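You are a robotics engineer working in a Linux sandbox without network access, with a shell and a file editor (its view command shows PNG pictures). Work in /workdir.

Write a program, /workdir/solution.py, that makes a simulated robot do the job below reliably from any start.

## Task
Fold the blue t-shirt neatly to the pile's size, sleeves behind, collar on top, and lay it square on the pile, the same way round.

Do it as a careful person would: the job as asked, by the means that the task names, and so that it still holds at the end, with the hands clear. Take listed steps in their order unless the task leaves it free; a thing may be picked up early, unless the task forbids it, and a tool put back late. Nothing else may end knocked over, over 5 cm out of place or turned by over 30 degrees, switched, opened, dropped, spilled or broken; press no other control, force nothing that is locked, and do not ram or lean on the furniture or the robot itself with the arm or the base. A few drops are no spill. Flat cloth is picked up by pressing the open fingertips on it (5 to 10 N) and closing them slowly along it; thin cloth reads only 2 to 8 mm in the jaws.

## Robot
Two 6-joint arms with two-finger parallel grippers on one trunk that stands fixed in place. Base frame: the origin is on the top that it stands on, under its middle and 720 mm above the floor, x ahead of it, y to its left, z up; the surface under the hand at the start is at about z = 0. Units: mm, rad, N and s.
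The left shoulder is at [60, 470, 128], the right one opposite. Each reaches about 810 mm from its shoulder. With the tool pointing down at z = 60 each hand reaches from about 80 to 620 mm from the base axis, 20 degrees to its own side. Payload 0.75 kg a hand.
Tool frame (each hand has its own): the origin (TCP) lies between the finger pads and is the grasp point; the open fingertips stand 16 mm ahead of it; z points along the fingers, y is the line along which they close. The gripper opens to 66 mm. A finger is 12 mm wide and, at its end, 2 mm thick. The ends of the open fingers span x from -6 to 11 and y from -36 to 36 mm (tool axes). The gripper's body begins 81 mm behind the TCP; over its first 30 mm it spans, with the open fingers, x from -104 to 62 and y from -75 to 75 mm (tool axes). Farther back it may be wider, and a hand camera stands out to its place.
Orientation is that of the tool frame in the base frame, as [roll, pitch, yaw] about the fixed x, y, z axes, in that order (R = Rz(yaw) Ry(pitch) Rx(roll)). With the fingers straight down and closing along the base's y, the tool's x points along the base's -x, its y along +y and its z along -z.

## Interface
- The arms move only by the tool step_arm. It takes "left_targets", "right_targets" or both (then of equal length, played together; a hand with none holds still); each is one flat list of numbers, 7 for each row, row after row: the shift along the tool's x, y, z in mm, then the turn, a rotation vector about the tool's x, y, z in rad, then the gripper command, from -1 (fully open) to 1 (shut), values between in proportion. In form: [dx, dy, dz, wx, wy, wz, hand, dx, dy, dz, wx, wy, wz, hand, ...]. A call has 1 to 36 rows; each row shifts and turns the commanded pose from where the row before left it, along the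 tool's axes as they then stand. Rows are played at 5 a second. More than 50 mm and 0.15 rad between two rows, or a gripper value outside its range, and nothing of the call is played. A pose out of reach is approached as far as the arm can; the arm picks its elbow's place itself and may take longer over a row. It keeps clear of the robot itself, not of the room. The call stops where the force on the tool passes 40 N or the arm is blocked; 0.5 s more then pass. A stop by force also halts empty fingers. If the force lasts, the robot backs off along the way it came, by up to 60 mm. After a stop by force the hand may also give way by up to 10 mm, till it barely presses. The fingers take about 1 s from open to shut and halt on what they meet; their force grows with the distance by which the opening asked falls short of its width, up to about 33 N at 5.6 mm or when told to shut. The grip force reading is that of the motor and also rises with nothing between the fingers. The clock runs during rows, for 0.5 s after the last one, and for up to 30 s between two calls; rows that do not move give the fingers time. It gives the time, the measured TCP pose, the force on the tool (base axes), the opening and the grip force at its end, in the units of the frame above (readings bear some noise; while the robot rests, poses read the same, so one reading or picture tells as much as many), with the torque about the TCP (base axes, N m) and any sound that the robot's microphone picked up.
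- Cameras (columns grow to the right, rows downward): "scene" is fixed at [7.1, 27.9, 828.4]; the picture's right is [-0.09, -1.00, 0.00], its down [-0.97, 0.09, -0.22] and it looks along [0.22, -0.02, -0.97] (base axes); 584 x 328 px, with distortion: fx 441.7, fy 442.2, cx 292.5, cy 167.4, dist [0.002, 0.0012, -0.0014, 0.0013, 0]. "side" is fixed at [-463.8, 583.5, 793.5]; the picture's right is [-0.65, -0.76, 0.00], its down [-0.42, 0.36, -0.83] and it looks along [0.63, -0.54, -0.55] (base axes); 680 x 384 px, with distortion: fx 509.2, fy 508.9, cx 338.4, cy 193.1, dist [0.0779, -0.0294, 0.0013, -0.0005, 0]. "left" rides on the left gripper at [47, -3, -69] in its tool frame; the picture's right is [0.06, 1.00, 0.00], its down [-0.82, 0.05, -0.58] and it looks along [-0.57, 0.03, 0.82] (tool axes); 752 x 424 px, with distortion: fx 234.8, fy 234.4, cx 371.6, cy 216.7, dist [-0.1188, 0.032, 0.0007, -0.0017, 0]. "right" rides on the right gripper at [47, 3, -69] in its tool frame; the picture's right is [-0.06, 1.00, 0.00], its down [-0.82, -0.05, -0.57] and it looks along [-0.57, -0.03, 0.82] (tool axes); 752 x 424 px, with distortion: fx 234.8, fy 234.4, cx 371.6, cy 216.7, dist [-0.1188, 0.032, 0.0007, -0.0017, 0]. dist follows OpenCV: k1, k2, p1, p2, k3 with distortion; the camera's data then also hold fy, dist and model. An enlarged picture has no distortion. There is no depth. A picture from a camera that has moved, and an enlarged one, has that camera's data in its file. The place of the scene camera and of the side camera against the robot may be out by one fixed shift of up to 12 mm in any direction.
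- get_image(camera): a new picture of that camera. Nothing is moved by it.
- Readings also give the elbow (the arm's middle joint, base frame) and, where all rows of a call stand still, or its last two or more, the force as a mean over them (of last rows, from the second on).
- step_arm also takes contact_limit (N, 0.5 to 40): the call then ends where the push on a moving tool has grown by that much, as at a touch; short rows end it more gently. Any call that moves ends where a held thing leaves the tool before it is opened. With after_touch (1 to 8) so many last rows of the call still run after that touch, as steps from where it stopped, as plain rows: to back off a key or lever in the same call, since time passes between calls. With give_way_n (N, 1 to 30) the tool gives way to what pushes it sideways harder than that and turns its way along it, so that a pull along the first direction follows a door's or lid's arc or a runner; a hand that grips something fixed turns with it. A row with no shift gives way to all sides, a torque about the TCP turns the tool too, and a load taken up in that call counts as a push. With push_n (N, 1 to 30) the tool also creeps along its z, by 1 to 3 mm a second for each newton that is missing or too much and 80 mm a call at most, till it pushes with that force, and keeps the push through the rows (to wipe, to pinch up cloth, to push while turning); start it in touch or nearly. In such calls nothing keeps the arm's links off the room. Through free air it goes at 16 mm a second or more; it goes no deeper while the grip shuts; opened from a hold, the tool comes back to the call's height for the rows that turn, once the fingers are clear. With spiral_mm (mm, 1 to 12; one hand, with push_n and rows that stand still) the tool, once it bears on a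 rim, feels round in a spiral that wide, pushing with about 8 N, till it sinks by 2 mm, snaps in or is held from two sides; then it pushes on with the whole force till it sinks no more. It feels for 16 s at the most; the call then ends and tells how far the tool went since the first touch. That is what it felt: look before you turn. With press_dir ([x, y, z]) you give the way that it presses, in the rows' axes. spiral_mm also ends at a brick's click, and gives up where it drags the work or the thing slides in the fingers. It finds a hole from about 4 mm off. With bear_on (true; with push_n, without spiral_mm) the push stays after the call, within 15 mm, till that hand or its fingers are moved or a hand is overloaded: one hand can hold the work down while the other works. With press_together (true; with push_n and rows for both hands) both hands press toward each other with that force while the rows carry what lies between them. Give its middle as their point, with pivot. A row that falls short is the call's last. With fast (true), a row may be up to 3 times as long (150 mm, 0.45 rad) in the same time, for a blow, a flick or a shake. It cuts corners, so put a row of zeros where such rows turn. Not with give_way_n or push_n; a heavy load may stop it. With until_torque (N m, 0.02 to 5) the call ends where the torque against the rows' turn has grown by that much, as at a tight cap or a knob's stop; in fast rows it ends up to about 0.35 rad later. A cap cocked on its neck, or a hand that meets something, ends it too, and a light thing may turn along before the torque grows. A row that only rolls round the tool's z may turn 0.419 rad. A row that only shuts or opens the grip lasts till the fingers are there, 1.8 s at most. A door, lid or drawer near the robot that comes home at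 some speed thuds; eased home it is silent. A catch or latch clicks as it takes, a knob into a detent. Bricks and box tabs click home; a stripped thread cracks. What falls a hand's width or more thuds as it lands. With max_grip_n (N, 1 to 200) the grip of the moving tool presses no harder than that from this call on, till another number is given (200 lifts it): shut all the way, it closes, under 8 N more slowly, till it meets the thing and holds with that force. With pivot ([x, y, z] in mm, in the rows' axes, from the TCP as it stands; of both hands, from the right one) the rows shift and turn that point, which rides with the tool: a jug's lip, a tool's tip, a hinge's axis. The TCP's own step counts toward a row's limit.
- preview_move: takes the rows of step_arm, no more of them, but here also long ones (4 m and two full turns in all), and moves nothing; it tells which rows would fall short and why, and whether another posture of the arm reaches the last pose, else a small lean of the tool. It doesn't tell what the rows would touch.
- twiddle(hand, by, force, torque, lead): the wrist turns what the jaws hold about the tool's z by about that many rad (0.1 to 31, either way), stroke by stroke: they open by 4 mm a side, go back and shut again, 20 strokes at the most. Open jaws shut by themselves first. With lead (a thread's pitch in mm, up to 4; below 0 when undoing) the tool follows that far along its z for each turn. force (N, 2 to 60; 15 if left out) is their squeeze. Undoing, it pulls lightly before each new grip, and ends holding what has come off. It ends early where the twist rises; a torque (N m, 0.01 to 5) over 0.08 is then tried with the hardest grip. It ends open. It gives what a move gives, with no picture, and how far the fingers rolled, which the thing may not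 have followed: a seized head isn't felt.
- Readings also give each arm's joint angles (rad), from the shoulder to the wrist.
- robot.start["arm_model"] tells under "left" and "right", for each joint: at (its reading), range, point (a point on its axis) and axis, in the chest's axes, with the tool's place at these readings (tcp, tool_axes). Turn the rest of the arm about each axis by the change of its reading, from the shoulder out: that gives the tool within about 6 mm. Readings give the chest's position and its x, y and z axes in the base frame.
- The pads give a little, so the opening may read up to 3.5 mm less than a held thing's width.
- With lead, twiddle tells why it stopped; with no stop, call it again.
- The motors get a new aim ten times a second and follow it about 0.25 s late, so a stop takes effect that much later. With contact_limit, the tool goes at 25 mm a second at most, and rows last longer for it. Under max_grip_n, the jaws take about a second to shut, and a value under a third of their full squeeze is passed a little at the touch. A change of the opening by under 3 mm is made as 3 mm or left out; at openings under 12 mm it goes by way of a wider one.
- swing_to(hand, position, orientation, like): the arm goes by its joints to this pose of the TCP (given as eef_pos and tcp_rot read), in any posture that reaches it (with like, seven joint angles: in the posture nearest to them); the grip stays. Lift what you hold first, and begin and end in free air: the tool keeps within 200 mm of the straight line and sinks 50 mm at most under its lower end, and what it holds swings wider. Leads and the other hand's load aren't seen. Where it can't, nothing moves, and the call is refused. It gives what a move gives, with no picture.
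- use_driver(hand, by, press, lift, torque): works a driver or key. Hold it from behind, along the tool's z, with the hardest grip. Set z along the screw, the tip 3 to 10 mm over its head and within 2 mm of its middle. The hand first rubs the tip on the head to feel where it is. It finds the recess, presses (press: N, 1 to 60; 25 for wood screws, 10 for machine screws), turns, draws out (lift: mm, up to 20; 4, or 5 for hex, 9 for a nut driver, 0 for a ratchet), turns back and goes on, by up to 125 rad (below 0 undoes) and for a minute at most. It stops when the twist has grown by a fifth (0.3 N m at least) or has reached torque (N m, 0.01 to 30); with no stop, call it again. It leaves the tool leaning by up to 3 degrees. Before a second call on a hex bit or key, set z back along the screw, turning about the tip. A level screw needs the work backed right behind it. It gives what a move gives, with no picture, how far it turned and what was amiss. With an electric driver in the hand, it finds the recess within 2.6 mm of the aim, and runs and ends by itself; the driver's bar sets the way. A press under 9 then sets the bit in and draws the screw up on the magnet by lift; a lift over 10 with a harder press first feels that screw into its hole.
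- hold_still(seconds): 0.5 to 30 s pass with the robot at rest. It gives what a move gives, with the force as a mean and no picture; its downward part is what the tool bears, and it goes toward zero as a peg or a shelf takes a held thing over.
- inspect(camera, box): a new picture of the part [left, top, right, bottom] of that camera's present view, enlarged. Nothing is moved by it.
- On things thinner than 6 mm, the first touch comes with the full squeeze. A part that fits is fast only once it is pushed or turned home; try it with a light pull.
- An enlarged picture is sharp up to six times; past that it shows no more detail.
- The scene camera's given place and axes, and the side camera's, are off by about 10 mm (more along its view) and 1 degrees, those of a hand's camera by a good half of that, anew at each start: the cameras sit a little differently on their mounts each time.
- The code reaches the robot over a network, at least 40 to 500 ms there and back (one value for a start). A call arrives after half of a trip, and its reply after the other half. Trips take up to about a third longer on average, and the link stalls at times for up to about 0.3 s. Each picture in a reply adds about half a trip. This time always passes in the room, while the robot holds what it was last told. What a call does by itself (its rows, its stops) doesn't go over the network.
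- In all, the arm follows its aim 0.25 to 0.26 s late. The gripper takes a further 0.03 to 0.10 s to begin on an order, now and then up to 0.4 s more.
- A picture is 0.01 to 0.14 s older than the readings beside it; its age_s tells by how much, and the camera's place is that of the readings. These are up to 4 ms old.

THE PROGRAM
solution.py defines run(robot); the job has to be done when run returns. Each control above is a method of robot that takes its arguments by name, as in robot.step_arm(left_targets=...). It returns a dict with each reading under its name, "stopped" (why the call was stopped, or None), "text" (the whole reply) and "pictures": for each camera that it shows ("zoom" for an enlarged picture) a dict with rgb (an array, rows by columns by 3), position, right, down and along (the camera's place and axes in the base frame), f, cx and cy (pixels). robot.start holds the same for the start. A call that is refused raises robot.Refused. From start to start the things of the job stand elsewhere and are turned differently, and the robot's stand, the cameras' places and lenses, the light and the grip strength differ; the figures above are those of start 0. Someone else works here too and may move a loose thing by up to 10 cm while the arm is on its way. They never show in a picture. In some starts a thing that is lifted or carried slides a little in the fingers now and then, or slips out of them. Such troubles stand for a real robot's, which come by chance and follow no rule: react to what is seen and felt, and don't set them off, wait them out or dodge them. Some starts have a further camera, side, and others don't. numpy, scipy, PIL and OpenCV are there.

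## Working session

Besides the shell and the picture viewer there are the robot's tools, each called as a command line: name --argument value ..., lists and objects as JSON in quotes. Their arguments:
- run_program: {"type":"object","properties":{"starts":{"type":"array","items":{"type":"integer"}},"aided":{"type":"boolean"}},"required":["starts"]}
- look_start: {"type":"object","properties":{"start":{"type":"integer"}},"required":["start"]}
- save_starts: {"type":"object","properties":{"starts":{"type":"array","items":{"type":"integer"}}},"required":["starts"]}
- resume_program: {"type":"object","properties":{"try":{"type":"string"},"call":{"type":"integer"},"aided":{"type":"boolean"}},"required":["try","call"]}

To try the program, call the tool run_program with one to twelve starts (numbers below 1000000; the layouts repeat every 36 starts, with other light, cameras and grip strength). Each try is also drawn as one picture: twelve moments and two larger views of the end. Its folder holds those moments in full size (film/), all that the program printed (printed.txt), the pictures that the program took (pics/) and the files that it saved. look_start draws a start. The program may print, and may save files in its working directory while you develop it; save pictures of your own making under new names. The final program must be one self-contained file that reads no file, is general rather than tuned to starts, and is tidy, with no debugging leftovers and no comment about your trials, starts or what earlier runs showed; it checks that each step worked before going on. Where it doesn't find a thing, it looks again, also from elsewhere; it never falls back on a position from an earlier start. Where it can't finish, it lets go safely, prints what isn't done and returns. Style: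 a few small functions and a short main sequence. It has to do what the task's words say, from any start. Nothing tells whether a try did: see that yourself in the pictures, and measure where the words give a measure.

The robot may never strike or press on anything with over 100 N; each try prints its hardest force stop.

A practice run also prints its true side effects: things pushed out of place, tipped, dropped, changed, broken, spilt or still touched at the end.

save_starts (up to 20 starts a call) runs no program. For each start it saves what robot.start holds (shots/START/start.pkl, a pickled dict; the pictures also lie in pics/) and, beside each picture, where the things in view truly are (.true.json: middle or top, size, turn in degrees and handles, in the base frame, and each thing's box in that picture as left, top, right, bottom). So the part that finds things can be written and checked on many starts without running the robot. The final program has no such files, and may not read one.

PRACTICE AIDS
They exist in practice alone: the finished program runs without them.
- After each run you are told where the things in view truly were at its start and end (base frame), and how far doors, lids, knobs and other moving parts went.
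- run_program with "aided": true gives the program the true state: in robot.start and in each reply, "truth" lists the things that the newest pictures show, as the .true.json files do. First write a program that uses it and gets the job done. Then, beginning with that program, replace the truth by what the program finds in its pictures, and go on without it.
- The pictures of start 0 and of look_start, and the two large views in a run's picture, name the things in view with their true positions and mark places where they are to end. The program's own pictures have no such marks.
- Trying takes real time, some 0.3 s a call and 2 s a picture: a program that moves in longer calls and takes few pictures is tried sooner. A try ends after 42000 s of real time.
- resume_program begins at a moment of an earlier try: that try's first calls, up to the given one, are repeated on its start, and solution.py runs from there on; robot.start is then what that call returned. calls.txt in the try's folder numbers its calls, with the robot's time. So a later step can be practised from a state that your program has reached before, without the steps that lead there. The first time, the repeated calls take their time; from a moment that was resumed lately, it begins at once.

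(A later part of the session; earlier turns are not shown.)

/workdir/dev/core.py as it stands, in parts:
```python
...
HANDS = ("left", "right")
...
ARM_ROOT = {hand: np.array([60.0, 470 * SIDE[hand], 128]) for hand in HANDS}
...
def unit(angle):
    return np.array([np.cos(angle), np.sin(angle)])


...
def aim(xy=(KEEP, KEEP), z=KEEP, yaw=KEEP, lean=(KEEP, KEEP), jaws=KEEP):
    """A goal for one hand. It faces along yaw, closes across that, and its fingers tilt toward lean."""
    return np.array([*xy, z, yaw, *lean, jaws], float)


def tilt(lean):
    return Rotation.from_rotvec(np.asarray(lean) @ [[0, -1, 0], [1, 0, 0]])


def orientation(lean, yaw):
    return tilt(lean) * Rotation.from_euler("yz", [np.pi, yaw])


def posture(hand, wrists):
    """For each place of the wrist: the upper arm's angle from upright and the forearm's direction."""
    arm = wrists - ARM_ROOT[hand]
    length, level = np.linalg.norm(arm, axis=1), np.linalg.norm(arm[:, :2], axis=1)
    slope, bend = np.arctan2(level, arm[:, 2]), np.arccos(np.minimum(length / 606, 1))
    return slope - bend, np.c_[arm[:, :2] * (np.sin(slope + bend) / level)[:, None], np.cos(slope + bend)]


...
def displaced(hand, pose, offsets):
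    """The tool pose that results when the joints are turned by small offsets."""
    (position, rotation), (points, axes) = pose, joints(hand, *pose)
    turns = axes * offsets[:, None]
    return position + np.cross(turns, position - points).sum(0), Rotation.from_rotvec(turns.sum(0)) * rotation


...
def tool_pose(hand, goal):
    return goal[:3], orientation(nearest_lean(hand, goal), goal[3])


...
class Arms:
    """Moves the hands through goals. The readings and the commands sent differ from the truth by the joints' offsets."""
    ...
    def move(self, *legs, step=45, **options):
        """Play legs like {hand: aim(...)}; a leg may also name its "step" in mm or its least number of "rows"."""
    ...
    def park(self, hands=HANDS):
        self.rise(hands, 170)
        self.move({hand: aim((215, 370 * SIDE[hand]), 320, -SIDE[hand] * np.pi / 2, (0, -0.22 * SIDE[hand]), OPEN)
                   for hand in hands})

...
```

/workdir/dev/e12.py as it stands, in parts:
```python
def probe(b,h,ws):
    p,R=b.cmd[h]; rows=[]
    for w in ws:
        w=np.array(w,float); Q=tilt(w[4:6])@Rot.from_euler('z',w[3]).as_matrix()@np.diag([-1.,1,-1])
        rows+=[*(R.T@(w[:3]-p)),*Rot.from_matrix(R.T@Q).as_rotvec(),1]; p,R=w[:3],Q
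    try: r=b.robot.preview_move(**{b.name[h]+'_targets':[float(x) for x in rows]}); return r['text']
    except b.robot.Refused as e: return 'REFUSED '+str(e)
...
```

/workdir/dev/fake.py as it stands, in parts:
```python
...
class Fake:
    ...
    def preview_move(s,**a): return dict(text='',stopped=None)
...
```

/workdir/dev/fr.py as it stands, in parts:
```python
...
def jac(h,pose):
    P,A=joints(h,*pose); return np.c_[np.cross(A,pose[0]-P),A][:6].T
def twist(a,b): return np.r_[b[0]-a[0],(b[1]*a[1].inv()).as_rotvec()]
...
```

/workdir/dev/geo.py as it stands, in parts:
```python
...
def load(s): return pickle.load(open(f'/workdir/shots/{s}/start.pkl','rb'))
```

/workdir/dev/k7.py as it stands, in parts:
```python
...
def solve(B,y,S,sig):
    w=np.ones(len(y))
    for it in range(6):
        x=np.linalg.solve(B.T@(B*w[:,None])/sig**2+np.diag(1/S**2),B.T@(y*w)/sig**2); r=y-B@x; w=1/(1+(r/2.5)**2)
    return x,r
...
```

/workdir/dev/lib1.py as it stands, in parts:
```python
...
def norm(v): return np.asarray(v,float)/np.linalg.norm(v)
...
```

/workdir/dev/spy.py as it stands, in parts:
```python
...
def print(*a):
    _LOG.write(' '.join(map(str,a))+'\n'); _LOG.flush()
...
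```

```bash
cd /workdir/dev; cat > of.py <<'E'
import re,glob,sys
run,tag=sys.argv[1:3]
for d in sorted(glob.glob(f'/workdir/runs/{run}_*'),key=lambda d:int(d.split('start')[-1])):
    T=open(d+'/log.txt').read(); o={'l':'','r':''}
    for m in re.finditer(r'\n\d+ %s wall.*((\n    [lr] cmd.*)+)'%tag,T):
        for h,x in re.findall(r'([lr]) cmd \[.*?\] off \[(.*?)\]',m.group(1)): o[h]+='[%3.0f%3.0f%4.0f]'%tuple(map(float,x.split()))
    print(d.split('start')[-1].rjust(2),'L',o['l'],' R',o['r'])
E
python3 of.py 022 fold_sides; python3 of.py 022 'measure_strip.park' | cut -c1-100;  grep -A3 "lay_on_pile.pinch.press" ../runs/022_start0/log.txt | cut -c1-150; grep -m1 -A12 "^[0-9]* take.pinch.press" ../runs/022_start0/log.txt | cut -c1-250; tail -5 ../runs/022_start0/calls.txt | cut -c1-200
```

```text
 0 L [ -5  2  -0][ -1 -1   1][  1 -1  -0]  R [ -2 -2  -6][ -4 -0  -9][  2  1  -6]
 2 L [ -2  4  -4][ -0  0   2][  4  4  -1]  R [  1  5 -13][ -3  1  -8][  2  2  -4]
 3 L [ -2  4  -4][ -2 -0  -0][  3  3  -2]  R [  2  3 -11][ -2  0  -6][  3  1  -2]
 7 L [ -2  1  -6][ -1 -1   2][  4  4  -3]  R [  4  3 -11][ -2 -3  -7][  1  2   1]
 9 L [ -1  2  -8][  1 -2 -13][ -1 -5  -5]  R [ -1  2  -4][  2  0  -1][ -2  3  -2]
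13 L [ -3  1  -4][ -2 -1   2][  2  2  -0]  R [  1  5  -6][ -1  3  -6][  4 -1  -3]
16 L [ -3  3  -3][ -1 -0   4][  3  5  -0]  R [  2  7  -9][ -3  0  -4][  2 -1  -0]
19 L [ -2  2  -4][  0 -0   4][  4  5  -2]  R [  3 10 -10][  0  1  -3][  3  1  -2]
20 L [ -8 -1  -6][ -2  1 -14][ -7 -0  -8]  R [ -3  3  -1][  3  0  -3][ -3  1   0]
21 L [ -1  2  -7][ -1 -2   1][  5  3  -2]  R [  2  2 -11][ -1 -0  -1][  3  1  -2]
26 L [ -4  4  -6][ -3  1 -10][ -4 -1  -1]  R [ -2 -2  -2][  1 -2  -1][ -3  1  -1]
29 L [ -4  1  -7][ -0 -2 -12][ -6 -3  -5]  R [ -2  1  -3][  1  2  -4][ -4  3  -1]
 0 L [ -3 -0  -7]  R [  3 -2 -13]
 2 L [ -0  2  -8]  R [  1 -0  -9]
 3 L [ -4 -2 -10]  R [  2 -5 -17]
 7 L [ -4 -1  -7]  R [ -2 -2 -19]
 9 L [  3 -0  -9]  R [  2 -1  -7]
13 L [ -2 -1  -9]  R [  1  0 -10]
16 L [ -4  1  -3]  R [  4-17 -31]
19 L [ -1 -2 -11]  R [ -2  2 -10]
20 L [ -2  6 -12]  R [  3 -1  -8]
21 L [ -2 -1 -11]  R [  2 -2 -20]
26 L [ -2  2  -6]  R [  0  0  -5]
29 L [  0  1 -11]  R [ -0  2  -8]
118 lay_on_pile.pinch.press_and_shut wall 83 clock 193.2 
    l cmd [341. 211.  20.] off [ 0.4 -5.7  1.1] rot [-1.5 -0.7  0.2] tilt 43 cross 1 F [2.8, -0.3, 13.1] w 6.0 gf 24
    r cmd [232. 155.  21.] off [2.5 7.6 2.4] rot [ 2.2 -1.3  0.5] tilt 32 cross -3 F [1.5, 5.6, 11.6] w 6.2 gf 29
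119 lay_on_pile wall 115 clock 199.3 
45 take.pinch.press_and_shut wall 74 clock 60.2 
    l cmd [218. 190.  19.] off [ 0.6 -6.2 -1.1] rot [-1.2 -0.6  0.3] tilt 18 cross 0 F [-0.8, -0.3, 7.8] w 3.2 gf 33
    r cmd [229. -37.  15.] off [-5.8  3.6 -1.9] rot [ 0.5 -0.   0.6] tilt 16 cross -3 F [-3.5, -3.2, 7.2] w 3.8 gf 27
46 spread wall 74 clock 64.5 
    l cmd [159. 362. 318.] off [-1.4  1.2 -0.2] rot [-1.  -0.4 -0.3] tilt 23 cross -0 F [4.2, -0.5, 7.0] w 3.2 gf 33
    r cmd [ 165. -102.  314.] off [-1.4  0.4 -0.3] rot [ 0.2 -0.   0.3] tilt 22 cross -4 F [3.2, 10.3, 7.4] w 3.6 gf 27
47 spread wall 44 clock 67.2 
    l cmd [381. 341.  68.] off [ 1.1 -1.3  2.5] rot [-0.5 -0.4  0. ] tilt 17 cross -1 F [2.3, -0.4, 4.8] w 3.2 gf 33
    r cmd [ 380. -102.  131.] off [-6.1 -0.1 -0.8] rot [0.1 0.3 0.5] tilt 20 cross -2 F [-9.7, -8.1, -3.1] w 3.6 gf 27
48 spread.let_go wall 31 clock 69.6 
    l cmd [382. 342. 128.] off [-3.6 -1.  -8.8] rot [-0.6  1.1 -0. ] tilt 17 cross -2 F [-0.6, -0.1, -6.6] w 30.4 gf 0
49 spread wall 18 clock 71.2 
    l cmd [279. 303. 298.] off [-0.2  1.  -7.9] rot [-0.1  0.7 -0. ] tilt 16 cross -1 F [1.1, -0.4, -7.1] w 66.0 gf 0
134 216.4 s get_image
135 218.5 s step_arm
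136 221.5 s step_arm
137 221.6 s get_image
138 224.8 s step_arm
```

```bash
cd /workdir/dev; cat > fr2.py <<'E'
from fr import *
np.set_printoptions(precision=2)
D=[]
for run in('020','021','022'):
  for d in sorted(glob.glob(f'/workdir/runs/{run}_*')):
    k=d.split('start')[-1]; L=pickle.load(open(d+'/log.pkl','rb')); O={h:np.zeros(8) for h in HANDS}; prev=None
    for e in L:
        if e[0]=='offsets': O=e[1]
        if e[0].startswith('pic ') or e[0] in('fit','pile','offsets'): continue
        if 'pinch' in e[0]: break
        for h in HANDS:
            if prev and not np.allclose(prev[2][h],e[2][h]):
                c=displaced(h,tool_pose(h,e[2][h]),-O[h]); c0=displaced(h,tool_pose(h,e[2][h]+(prev[2][h]-e[2][h])*.15),-O[h]); r=e[1]; m=(np.array(r[h+'_eef_pos']),Rotation.from_euler('xyz',r[h+'_tcp_rot'])); J=jac(h,c)
                if abs(np.linalg.det(J))<4e6: continue
                W=np.r_[np.array(r[h+'_force'])/1000,r[h+'_moment']]
                D.append((int(k),h,np.degrees(np.linalg.solve(J,twist(c,m))),np.degrees(np.linalg.solve(J,twist(c0,c))),J.T@W,m[0]-c[0],J))
        prev=e
lag,dq,tau,off=[np.array([d[i] for d in D]) for i in(2,3,4,5)]; J=np.array([d[6] for d in D]); print(len(D)); p1=np.zeros_like(lag); p2=p1.copy()
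for j in range(6):
    ok=np.abs(dq[:,j])>.8; A=np.c_[np.sign(dq[ok,j]),np.ones(ok.sum())]; c=np.linalg.lstsq(A,lag[ok,j],rcond=None)[0]; p2[:,j]=c[0]*np.clip(dq[:,j]/.4,-1,1)+c[1]
    B=np.c_[tau[:,j],np.ones(len(D))]; b=np.linalg.lstsq(B,lag[:,j],rcond=None)[0]; p1[:,j]=B@b
    print(j,'friction',c,'res %.2f'%np.std(lag[ok,j]-A@c),'| torque',b,'res %.2f'%np.std(lag[:,j]-B@b),'sd %.2f'%lag[:,j].std())
for n,p in(('none',0*p1),('torque',p1),('friction',p2)): r=off-np.einsum('nij,nj->ni',J,np.radians(p))[:,:3]; print(n,r.mean(0),r.std(0))
K=np.array([d[0] for d in D])
for k in sorted(set(K)):
    s=K==k; print(k,[round(float(np.linalg.lstsq(np.c_[np.sign(dq[s&(abs(dq[:,j])>.8),j]),np.ones((s&(abs(dq[:,j])>.8)).sum())],lag[s&(abs(dq[:,j])>.8),j],rcond=None)[0][0]),2) for j in range(3)],end=' ')
E
python3 fr2.py
```

```text
684
0 friction [0.04 0.01] res 0.46 | torque [ 0.01 -0.01] res 0.43 sd 0.43
1 friction [-0.48 -0.03] res 0.59 | torque [ 0.1  -0.07] res 0.76 sd 0.77
2 friction [-0.51  0.23] res 0.54 | torque [0.16 0.14] res 0.54 sd 0.73
3 friction [-0.13  0.01] res 0.74 | torque [0.98 0.01] res 0.68 sd 0.71
4 friction [-0.32  0.06] res 0.35 | torque [-0.03  0.07] res 0.46 sd 0.46
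5 friction [-0.17  0.01] res 0.52 | torque [ 0.21 -0.01] res 0.55 sd 0.55
none [ 0.33 -0.06 -1.43] [1.6  2.48 5.36]
torque [ 0.62 -0.05 -0.92] [1.42 1.75 6.31]
friction [ 0.66 -0.12 -1.49] [1.63 1.62 3.98]
0 [-0.1, -0.59, -0.66] 1 [0.07, -0.55, -0.56] 2 [0.21, -0.48, -0.48] 3 [0.12, -0.46, -0.4] 4 [-0.01, -0.37, -0.5] 7 [0.14, -0.4, -0.43] 9 [0.17, -0.51, -0.67] 12 [0.25, -0.53, -0.47] 13 [-0.02, -0.37, -0.54] 16 [-0.12, -0.44, -0.73] 17 [0.17, -0.58, -0.47] 19 [-0.13, -0.38, -0.45] 20 [-0.11, -0.58, -0.55] 21 [-0.21, -0.31, -0.48] 26 [0.26, -0.49, -0.57] 28 [-0.15, -0.5, -0.42] 29 [-0.25, -0.53, -0.51] 32 [0.2, -0.43, -0.44] 
```

```bash
cd /workdir/dev; cat ghost.py; cat fake.py | cut -c1-220; python3 - <<'E'
from fr import *
np.set_printoptions(precision=1)
D=[]
for run in('020','022'):
  for d in sorted(glob.glob(f'/workdir/runs/{run}_*')):
    T=open(d+'/log.txt').read(); T=T[:T.index('pinch')]
    import re
    for m in re.finditer(r'([lr]) cmd \[(.*?)\] off \[(.*?)\].* F \[(.*?)\]',T):
        c,o,F=np.array(m.group(2).split(),float),np.array(m.group(3).split(),float),np.array(eval(m.group(4))); D.append((np.linalg.norm((c-ARM_ROOT['left' if m.group(1)=='l' else 'right'])[:2]),o[2],F[2]))
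D=np.array(D)
for a,b in((100,250),(250,350),(350,450),(450,550),(550,650),(650,800)):
    s=(D[:,0]>a)&(D[:,0]<b)
    if s.sum()>5: c=np.polyfit(D[s,2],D[s,1],1); print(a,b,s.sum(),c,np.std(D[s,1]-np.polyval(c,D[s,2])).round(1),np.percentile(D[s,1],[5,50,95]))
E
```

```text
def _setup(s):
    _G['ghost']=True; Arms.holds=lambda a,h:True
    def pinch(a,goals,what):
        T=_shirt()
        if T and 'cuff' in what:
            A,B=np.array(T['own_corners'][2:])[:,:2]; H=Frame(A,heading(B-A)+np.pi/2); print('  CUFFS',*[min((H.inside(g[:2])-c.point for c in CUFFS),key=np.linalg.norm) for g in sorted(goals.values(),key=lambda g:H.inside(g[:2])[0])])
        _G['floor']=105; L={h:levelled(h,g) for h,g in goals.items()}; print('  LEVEL',what,[int(np.degrees(wrap(L[h][3]-goals[h][3]))) for h in L]); a.move({h:np.r_[g[:6],SHUT] for h,g in L.items()})
    Arms.pinch=pinch
    tp=tool_pose
    def floor(h,g):
        g=g.copy()
        if np.abs(_G['P'].inside(g[:2])).max()>125 if 'P' in _G else True: g[2]=max(g[2],_G.get('floor',0))
        return tp(h,g)
    globals()['tool_pose']=floor
    _hook('fit',lambda r,v,o,f,*a:(f,1) if o is SHIRT else None)
    _hook('find_pile',lambda r,*a:_G.__setitem__('P',r))
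"dry run of solution.py against a kinematic stand-in (syntax and reach only)"
import sys,pickle,json,glob,os,numpy as np
from scipy.spatial.transform import Rotation as Rot
class Fake:
    fake=True
    class Refused(Exception): pass
    def __init__(s,k):
        s.start=pickle.load(open(f'/workdir/shots/{k}/start.pkl','rb'))
        s.start['truth']=[t for f in glob.glob(f'/workdir/shots/{k}/pics/*scene.true.json') for t in json.load(open(f))['things']]
        s.r={k:v for k,v in s.start.items() if k!='pictures'}; s.r['stopped']=None; s.r['text']='chest axes'; s.r['clock']=0.
    def step_arm(s,**a):
        for h in('left','right'):
            rows=np.reshape(a.get(h+'_targets',[]),(-1,7)); p=np.array(s.r[h+'_eef_pos'],float); R=Rot.from_euler('xyz',s.r[h+'_tcp_rot'])
            big=3 if a.get('fast') else 1; assert len(rows)<=36
            for r in rows:
                assert np.linalg.norm(r[:3])<=50*big and np.linalg.norm(r[3:6])<=0.15*big and abs(r[6])<=1,r
                p=p+R.apply(r[:3]); R=R*Rot.from_rotvec(r[3:6]); s.r[h+'_gripper_width']=max(3,33*(1-r[6])); s.r[h+'_grip_force']=25*(r[6]==1)
            s.r[h+'_eef_pos']=list(p); s.r[h+'_tcp_rot']=list(R.as_euler('xyz'))
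            if len(rows): n=len(rows)
        s.r['clock']=round(s.r['clock']+n*0.2+0.5,1); return dict(s.r)
    def preview_move(s,**a): return dict(text='',stopped=None)
    def hold_still(s,seconds): return dict(s.r)
    def get_image(s,camera): return dict(s.r,pictures={camera:s.start['pictures'][camera]})
    def inspect(s,camera,box): return dict(s.r,pictures={'zoom':s.start['pictures'][camera]})
os.chdir('/tmp'); ns={}; exec(compile(open('/workdir/solution.py').read(),'solution.py','exec'),ns); ns['run'](Fake(int(sys.argv[1])))
100 250 109 [ 0.4 -1. ] 1.1 [-3.9  0.4  2.9]
250 350 155 [0.3 0.5] 2.5 [-4.2  0.4  5.3]
350 450 65 [0.4 1.9] 2.4 [-3.3  1.4  6.1]
450 550 85 [ 0.7 -3.2] 6.5 [-11.6  -4.    8.2]
550 650 62 [-1.  -7.7] 3.4 [-16.1  -6.3  -1.5]
650 800 28 [-0. -6.] 5.9 [-19.3  -3.2  -1. ]
```

```bash
cd /workdir/dev; cp core.py core_v3.py; grep -A3 "lay_on_pile" ../runs/018_start{23,33}/log.txt | grep -v "^--" | sed 's/.*start//; s/.log.txt//' | cut -c1-330 | grep -E "TEXT|cmd" | tail -42; python3 - <<'E'
import pickle
s=pickle.load(open('/workdir/shots/0/start.pkl','rb')); print([(j['range'],[round(x) for x in j['point']]) for j in s['arm_model']['left']['joints']] if 'joints' in s['arm_model']['left'] else s['arm_model']['left'])
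E
```

```text
23-    l cmd [232.  31. 105.] off [2.6 1.4 2.2] rot [ 0.6 -0.6 -0. ] tilt 32 cross 0 F [0.3, -0.9, 4.4] w 65.9 gf 0
23-    r cmd [339.  94. 105.] off [-0.2  0.1  7.8] rot [ 0.7 -0.1  0.3] tilt 22 cross -20 F [2.8, 3.6, 3.8] w 65.9 gf 0
23-    l cmd [232.  31. 105.] off [2.4 1.4 1. ] rot [ 0.5 -0.7  0.1] tilt 32 cross 0 F [0.1, 1.3, 4.2] w 0.0 gf 18
23-    r cmd [339.  94. 105.] off [ 1.2  0.5 -2.2] rot [-0.2  0.1  0.2] tilt 22 cross -3 F [7.6, 11.4, 2.6] w 0.0 gf 18
23-    l cmd [-43. -82. 289.] off [167.9  94.3 -12.9] rot [  9.6   2.5 104. ] tilt 35 cross 2 F [-2.5, -20.2, 6.6] w 0.0 gf 18
23-    r cmd [ -96. -194.  289.] off [339.5 190.1  -7.6] rot [ -6.  -11.8  99.8] tilt 35 cross -7 F [14.1, 19.8, 7.3] w 0.0 gf 19
23-    l cmd [-43. -82. 289.] off [ 78.4  63.6 -14.4] rot [ 7.2 -1.3 52.4] tilt 36 cross 1 F [-1.4, -16.4, 5.7] w 0.0 gf 19
23-    r cmd [ -96. -194.  289.] off [167.9  67.9  -0.4] rot [-5.7 -0.7 48.7] tilt 37 cross -1 F [3.5, 8.0, 6.1] w 0.0 gf 18
33-    l cmd [226. -40. 105.] off [1.1 1.1 0.2] rot [ 0.7 -0.6 -0. ] tilt 32 cross 1 F [0.0, -1.6, 4.6] w 66.0 gf 0
33-    r cmd [350. -52. 105.] off [ 4.2 -0.1  0.7] rot [-0.5 -0.2 -0.1] tilt 31 cross 1 F [2.3, 2.4, 3.8] w 66.0 gf 0
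33-    l cmd [226. -40. 105.] off [ 2.   1.2 -0.7] rot [ 0.6 -0.8  0.1] tilt 32 cross 1 F [0.7, -1.4, 4.8] w 0.0 gf 23
33-    r cmd [350. -52. 105.] off [ 4.  -0.  -1.3] rot [-0.6 -0.2 -0.3] tilt 31 cross 1 F [-1.0, -1.8, 2.1] w 0.0 gf 24
33-    l cmd [-33. 330. 289.] off [ 7.6 -8.7 -6. ] rot [-1.3 -0.8  3.5] tilt 29 cross 4 F [4.3, 1.6, -9.6] w 0.0 gf 24
33-    r cmd [-84. 217. 289.] off [ 37.5  -6.  -23.1] rot [-18.5  28.6  17.9] tilt 53 cross 22 F [-0.3, 23.6, 7.3] w 0.0 gf 23
33-    l cmd [-28. 328. 267.] off [ 4.4 -9.4 13.2] rot [-2.  -1.3  3.8] tilt 29 cross 4 F [-3.6, -1.6, 7.0] w 0.0 gf 23
33-    r cmd [-80. 215. 267.] off [33.8 -4.7 -2. ] rot [-13.5  28.2  17.6] tilt 53 cross 22 F [-1.2, 22.3, 6.4] w 0.0 gf 23
33-    l cmd [-19. 331. 241.] off [ 4.8 -9.  12.7] rot [-2.  -1.   3.9] tilt 26 cross 4 F [-2.1, -2.4, 6.8] w 0.0 gf 23
33-    r cmd [-100.  213.  256.] off [ 33.4 -11.8   2.1] rot [-14.3  27.9  17.1] tilt 51 cross 27 F [0.2, 15.9, 2.0] w 0.0 gf 23
33-    l cmd [ 36. 305. 209.] off [-12.1   0.9  25.6] rot [ 0.8 -1.8  3.3] tilt 27 cross -1 F [0.5, 0.7, 4.4] w 0.0 gf 24
33-    r cmd [-44. 195. 220.] off [-10.8  -0.3  29.9] rot [-6.9 38.7 21.9] tilt 47 cross 21 F [4.6, -4.0, -3.3] w 0.0 gf 24
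33-    l cmd [143. 254. 104.] off [-104.6   47.   117.5] rot [12.6 -1.5  1.7] tilt 31 cross -4 F [-0.2, -0.2, 4.7] w 0.0 gf 23
33-    r cmd [ 90. 142. 100.] off [-144.5   52.2  149.8] rot [ 6.6 16.9 11.9] tilt 47 cross 21 F [4.0, -5.5, -3.9] w 0.0 gf 23
{'at': [0.87755, 0.11275, 0.0, 1.42681, -0.00105, 1.6174, 0.87179], 'range': [[-3.05433, 3.05433], [-1.81514, 1.22173], [0.0, 0.0], [0.03491, 3.10669], [-3.05433, 3.05433], [-1.8326, 2.19911], [-3.05433, 3.05433]], 'point': [[60.0, 470.0, -48.0], [60.0, 470.0, 0.0], [60.0, 470.0, 0.0], [119.4, 398.5, 291.4], [247.1, 244.8, 297.6], [311.0, 167.9, 300.8], [310.1, 169.2, 196.0]], 'axis': [[0.0, 0.0, -1.0], [0.7692, 0.6391, 0.0], [0.0, 0.0, 0.0], [0.7692, 0.6391, 0.0], [-0.6387, 0.7688, -0.0311], [0.7691, 0.6391, 0.001], [0.0091, -0.0126, 0.9999]], 'slides': [False, False, False, False, False, False, False], 'tcp': [309.3, 170.4, 101.0], 'tool_axes': [[-1.0, 0.0049, 0.0084], [0.005, 0.9999, 0.0125], [-0.0083, 0.0126, -0.9999]]}
```

```bash
cd /workdir/dev; ls; ls ../runs/015_*/ | head -12; grep -h -v "every row" ../runs/015_start*/log.txt | cut -c1-330 | awk 'NR%150==5' | head -12; grep -n "preview" *.py | cut -c1-260 | head
```

```text
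core.py
core_v1.py
core_v2.py
core_v3.py
dry.sh
e10.py
e11.py
e12.py
e2.py
e3.py
e4.py
e5.py
e6.py
e7.py
e8.py
e9.py
endv.py
exa.py
exb.py
f1.py
fake.py
first.py
fl.py
fr.py
fr2.py
g1.py
g2.py
g3.py
g4.py
g5.py
geo.py
ghost.py
grips.py
gv.py
gw.py
h1.py
h2.py
hv.py
k1.py
k10.py
k2.py
k3.py
k4.py
k5.py
k6.py
k7.py
k8.py
k9.py
kin.py
lay.py
ld.py
lib0.py
lib1.py
m1.py
m2.py
mk.py
mounts.pkl
o1.py
o2.py
o3.py
of.py
off.py
p1.py
pm.py
pt.py
r1.py
real.py
ref.pkl
see.py
seg.py
sheet.py
show.py
sl.py
spy.py
stv.py
sw.py
t1.py
t2.py
t3.py
t4.py
t5.py
tops.py
tp.py
../runs/015_start17/:
calls.txt
film
film.png
log.pkl
log.txt
pics
printed.txt
probe.pkl
solution.py

../runs/015_start23/:
    N cmd [330. 470. 300.] off [-1.4 -0.5 -4.2] rot [-0.7  0.8  0.1] tilt 1 F [-0.5, 0.7, -4.6] w 0.0 gf 25
e12.py:6:    try: r=b.robot.preview_move(**{b.name[h]+'_targets':[float(x) for x in rows]}); return r['text']
fake.py:21:    def preview_move(s,**a): return dict(text='',stopped=None)
```

View /workdir/start0/pics/000_side.png

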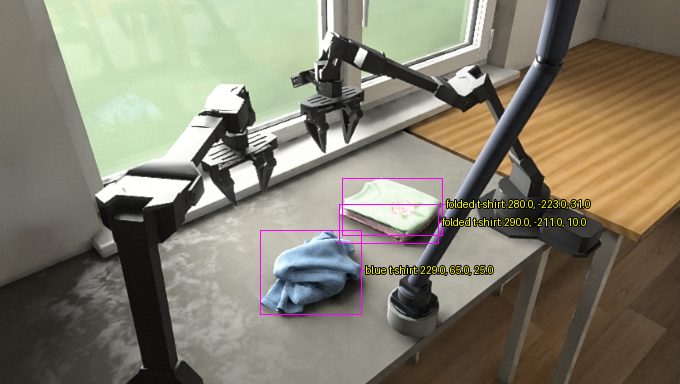

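```bash
cd /workdir/dev; python3 - <<'E'
import pickle,re,collections
P=pickle.load(open('../runs/015_start23/probe.pkl','rb')); c=collections.Counter(re.sub(r'[-\d.]+','#',p[-1])[:420] for p in P)
for k,v in c.most_common(6): print(v,k)
E
cat > probe.py <<'E'
import pickle,time
def run(robot):
    arms=Arms(robot); arms.park(); h='left'; arms.move({h:aim((260,-60),250,-np.pi/2,(0,-.6),30)})
    rng=np.random.default_rng(int(abs(sum(robot.start['left_eef_pos']))*10)); out=[]; t0=time.time()
    while len(out)<500 and time.time()-t0<300:
        tcp=np.array([rng.uniform(-100,110),rng.uniform(-260,-90),rng.choice([69,90,130,220,260,285])]); yaw=-np.pi/2+rng.uniform(-.65,.65); lean=unit(rng.uniform(-3.3,-1.3))*rng.uniform(.2,1.45)
        f=tilt(lean).apply([0,0,-1]); w=tcp-200*f; up,fore=posture(h,w[None])
        if np.linalg.norm(w-ARM_ROOT[h])>596 or up[0]>1.39 or fore[0]@f<np.cos(2.08) or w[0]<-50 or w[0]>190: continue
        R=orientation(lean,yaw); p0,R0=arms.sent[h]; mid=tcp+(130,30,10); rows=[*R0.inv().apply(mid-p0),*(R0.inv()*R).as_rotvec(),0,*R.inv().apply(tcp-mid),0,0,0,0]
        out.append((tcp,yaw,lean,robot.preview_move(left_targets=[float(x) for x in rows])['text']))
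    pickle.dump(out,open('probe.pkl','wb')); print(len(out))
E
cat core.py probe.py > ../solution.py; python3 fake.py 0
```

```text
244 every row is in reach
66 left hand would fall short: row #, # (row #: the arm is stretched; short by # mm and # rad; another posture of the arm reaches the last pose)
44 right hand would fall short: row # (row #: the arm would meet the robot's body; short by # mm and # rad; no clear posture reaches the last pose from here)
43 left hand would fall short: row #, # (row #: the arm is stretched; short by # mm and # rad; no clear posture reaches the last pose from here; it does with the tool turned by [#, #, #] rad about the base axes)
35 left hand would fall short: row # (row #: the arm is stretched; short by # mm and # rad; another posture of the arm reaches the last pose)
33 left hand would fall short: row # (row #: the arm would meet the robot's body; short by # mm and # rad; no clear posture reaches the last pose from here; it does with the tool turned by [#, #, #] rad about the base axes)
500
```

run_program --starts '[0,1,2,3,6,7]' --aided true

```text
start 0: the program ran to its end; ended at 51 s after 502 calls; force stops 0; side effects: none; picture: runs/023_start0/film.png
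truly, at the start (base frame, mm): blue t-shirt middle [229.0, 65.0, 25.0], its own corners (two of the hem, then the upper outer ends) [[196.0, 89.0, 2.0], [222.0, 31.0, 39.0], [220.0, -44.0, 18.0], [208.0, 180.0, 1.0]], the middle of its top edge [329.0, -20.0, 5.0], 23% lying open; folded t-shirt middle [280.0, -223.0, 31.0], turned -78.0 degrees; folded t-shirt middle [290.0, -211.0, 10.0], turned -81.0 degrees
truly, at the end (base frame, mm): blue t-shirt middle [229.0, 65.0, 25.0], its own corners (two of the hem, then the upper outer ends) [[196.0, 89.0, 2.0], [222.0, 31.0, 39.0], [220.0, -44.0, 18.0], [208.0, 180.0, 1.0]], the middle of its top edge [329.0, -20.0, 5.0], 23% lying open; folded t-shirt middle [280.0, -223.0, 31.0], turned -78.0 degrees; folded t-shirt middle [290.0, -211.0, 10.0], turned -81.0 degrees
500

start 1: the program ran to its end; ended at 78 s after 502 calls; force stops 0; side effects: none; picture: runs/023_start1/film.png
truly, at the start (base frame, mm): blue t-shirt middle [262.0, 71.0, 25.0], its own corners (two of the hem, then the upper outer ends) [[223.0, 80.0, 2.0], [270.0, 37.0, 39.0], [299.0, -32.0, 18.0], [197.0, 168.0, 1.0]], the middle of its top edge [388.0, 35.0, 5.0], 22% lying open; folded t-shirt middle [222.0, -250.0, 31.0], turned -65.0 degrees; folded t-shirt middle [229.0, -244.0, 10.0], turned -68.0 degrees
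truly, at the end (base frame, mm): blue t-shirt middle [262.0, 71.0, 25.0], its own corners (two of the hem, then the upper outer ends) [[223.0, 80.0, 2.0], [270.0, 37.0, 39.0], [299.0, -32.0, 18.0], [197.0, 168.0, 1.0]], the middle of its top edge [388.0, 35.0, 5.0], 22% lying open; folded t-shirt middle [222.0, -250.0, 31.0], turned -65.0 degrees; folded t-shirt middle [229.0, -244.0, 10.0], turned -68.0 degrees
500

start 2: the program ran to its end; ended at 241 s after 502 calls; force stops 0; side effects: none; picture: runs/023_start2/film.png
truly, at the start (base frame, mm): blue t-shirt middle [245.0, 20.0, 25.0], its own corners (two of the hem, then the upper outer ends) [[205.0, 24.0, 2.0], [257.0, -13.0, 39.0], [294.0, -79.0, 18.0], [169.0, 108.0, 1.0]], the middle of its top edge [375.0, -3.0, 5.0], 22% lying open; folded t-shirt middle [219.0, -260.0, 31.0], turned -80.0 degrees; folded t-shirt middle [230.0, -248.0, 10.0], turned -83.0 degrees
truly, at the end (base frame, mm): blue t-shirt middle [245.0, 20.0, 25.0], its own corners (two of the hem, then the upper outer ends) [[205.0, 24.0, 2.0], [257.0, -13.0, 39.0], [294.0, -79.0, 18.0], [169.0, 108.0, 1.0]], the middle of its top edge [375.0, -3.0, 5.0], 22% lying open; folded t-shirt middle [219.0, -260.0, 31.0], turned -80.0 degrees; folded t-shirt middle [230.0, -248.0, 10.0], turned -83.0 degrees
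500

start 3: the program ran to its end; ended at 117 s after 502 calls; force stops 0; side effects: none; picture: runs/023_start3/film.png
truly, at the start (base frame, mm): blue t-shirt middle [216.0, 14.0, 25.0], its own corners (two of the hem, then the upper outer ends) [[185.0, 40.0, 2.0], [207.0, -20.0, 39.0], [200.0, -94.0, 18.0], [203.0, 130.0, 1.0]], the middle of its top edge [310.0, -77.0, 5.0], 22% lying open; folded t-shirt middle [188.0, -274.0, 31.0], turned -100.0 degrees; folded t-shirt middle [198.0, -277.0, 10.0], turned -103.0 degrees
truly, at the end (base frame, mm): blue t-shirt middle [216.0, 14.0, 25.0], its own corners (two of the hem, then the upper outer ends) [[185.0, 40.0, 2.0], [207.0, -20.0, 39.0], [200.0, -94.0, 18.0], [203.0, 130.0, 1.0]], the middle of its top edge [310.0, -77.0, 5.0], 22% lying open; folded t-shirt middle [188.0, -274.0, 31.0], turned -100.0 degrees; folded t-shirt middle [198.0, -277.0, 10.0], turned -103.0 degrees
500

start 6: the program ran to its end; ended at 65 s after 502 calls; force stops 0; side effects: none; picture: runs/023_start6/film.png
truly, at the start (base frame, mm): blue t-shirt middle [249.0, 71.0, 25.0], its own corners (two of the hem, then the upper outer ends) [[211.0, 84.0, 2.0], [254.0, 37.0, 38.0], [274.0, -36.0, 18.0], [193.0, 174.0, 1.0]], the middle of its top edge [371.0, 23.0, 5.0], 23% lying open; folded t-shirt middle [192.0, -247.0, 31.0], turned -81.0 degrees; folded t-shirt middle [203.0, -236.0, 10.0], turned -84.0 degrees
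truly, at the end (base frame, mm): blue t-shirt middle [249.0, 71.0, 25.0], its own corners (two of the hem, then the upper outer ends) [[211.0, 84.0, 2.0], [254.0, 37.0, 38.0], [274.0, -36.0, 18.0], [193.0, 174.0, 1.0]], the middle of its top edge [371.0, 23.0, 5.0], 23% lying open; folded t-shirt middle [192.0, -247.0, 31.0], turned -81.0 degrees; folded t-shirt middle [203.0, -236.0, 10.0], turned -84.0 degrees
500

start 7: the program ran to its end; ended at 87 s after 502 calls; force stops 0; side effects: none; picture: runs/023_start7/film.png
truly, at the start (base frame, mm): blue t-shirt middle [247.0, 34.0, 25.0], its own corners (two of the hem, then the upper outer ends) [[206.0, 35.0, 2.0], [260.0, 2.0, 39.0], [302.0, -60.0, 18.0], [164.0, 117.0, 1.0]], the middle of its top edge [377.0, 22.0, 5.0], 22% lying open; folded t-shirt middle [250.0, -294.0, 31.0], turned -67.0 degrees; folded t-shirt middle [258.0, -287.0, 10.0], turned -69.0 degrees
truly, at the end (base frame, mm): blue t-shirt middle [247.0, 34.0, 25.0], its own corners (two of the hem, then the upper outer ends) [[206.0, 35.0, 2.0], [260.0, 2.0, 39.0], [302.0, -60.0, 18.0], [164.0, 117.0, 1.0]], the middle of its top edge [377.0, 22.0, 5.0], 22% lying open; folded t-shirt middle [250.0, -294.0, 31.0], turned -67.0 degrees; folded t-shirt middle [258.0, -287.0, 10.0], turned -69.0 degrees
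500
```

```bash
cd /workdir; ls; ls dev; wc -l dev/core.py
```

```text
dev
pics
runs
shots
solution.py
start0
view
core.py
core_v1.py
core_v2.py
core_v3.py
dry.sh
e10.py
e11.py
e12.py
e2.py
e3.py
e4.py
e5.py
e6.py
e7.py
e8.py
e9.py
endv.py
exa.py
exb.py
f1.py
fake.py
first.py
fl.py
fr.py
fr2.py
g1.py
g2.py
g3.py
g4.py
g5.py
geo.py
ghost.py
grips.py
gv.py
gw.py
h1.py
h2.py
hv.py
k1.py
k10.py
k2.py
k3.py
k4.py
k5.py
k6.py
k7.py
k8.py
k9.py
kin.py
lay.py
ld.py
lib0.py
lib1.py
m1.py
m2.py
mk.py
mounts.pkl
o1.py
o2.py
o3.py
of.py
off.py
p1.py
pm.py
probe.py
pt.py
r1.py
real.py
ref.pkl
see.py
seg.py
sheet.py
show.py
sl.py
spy.py
stv.py
sw.py
t1.py
t2.py
t3.py
t4.py
t5.py
tops.py
tp.py
695 dev/core.py
```

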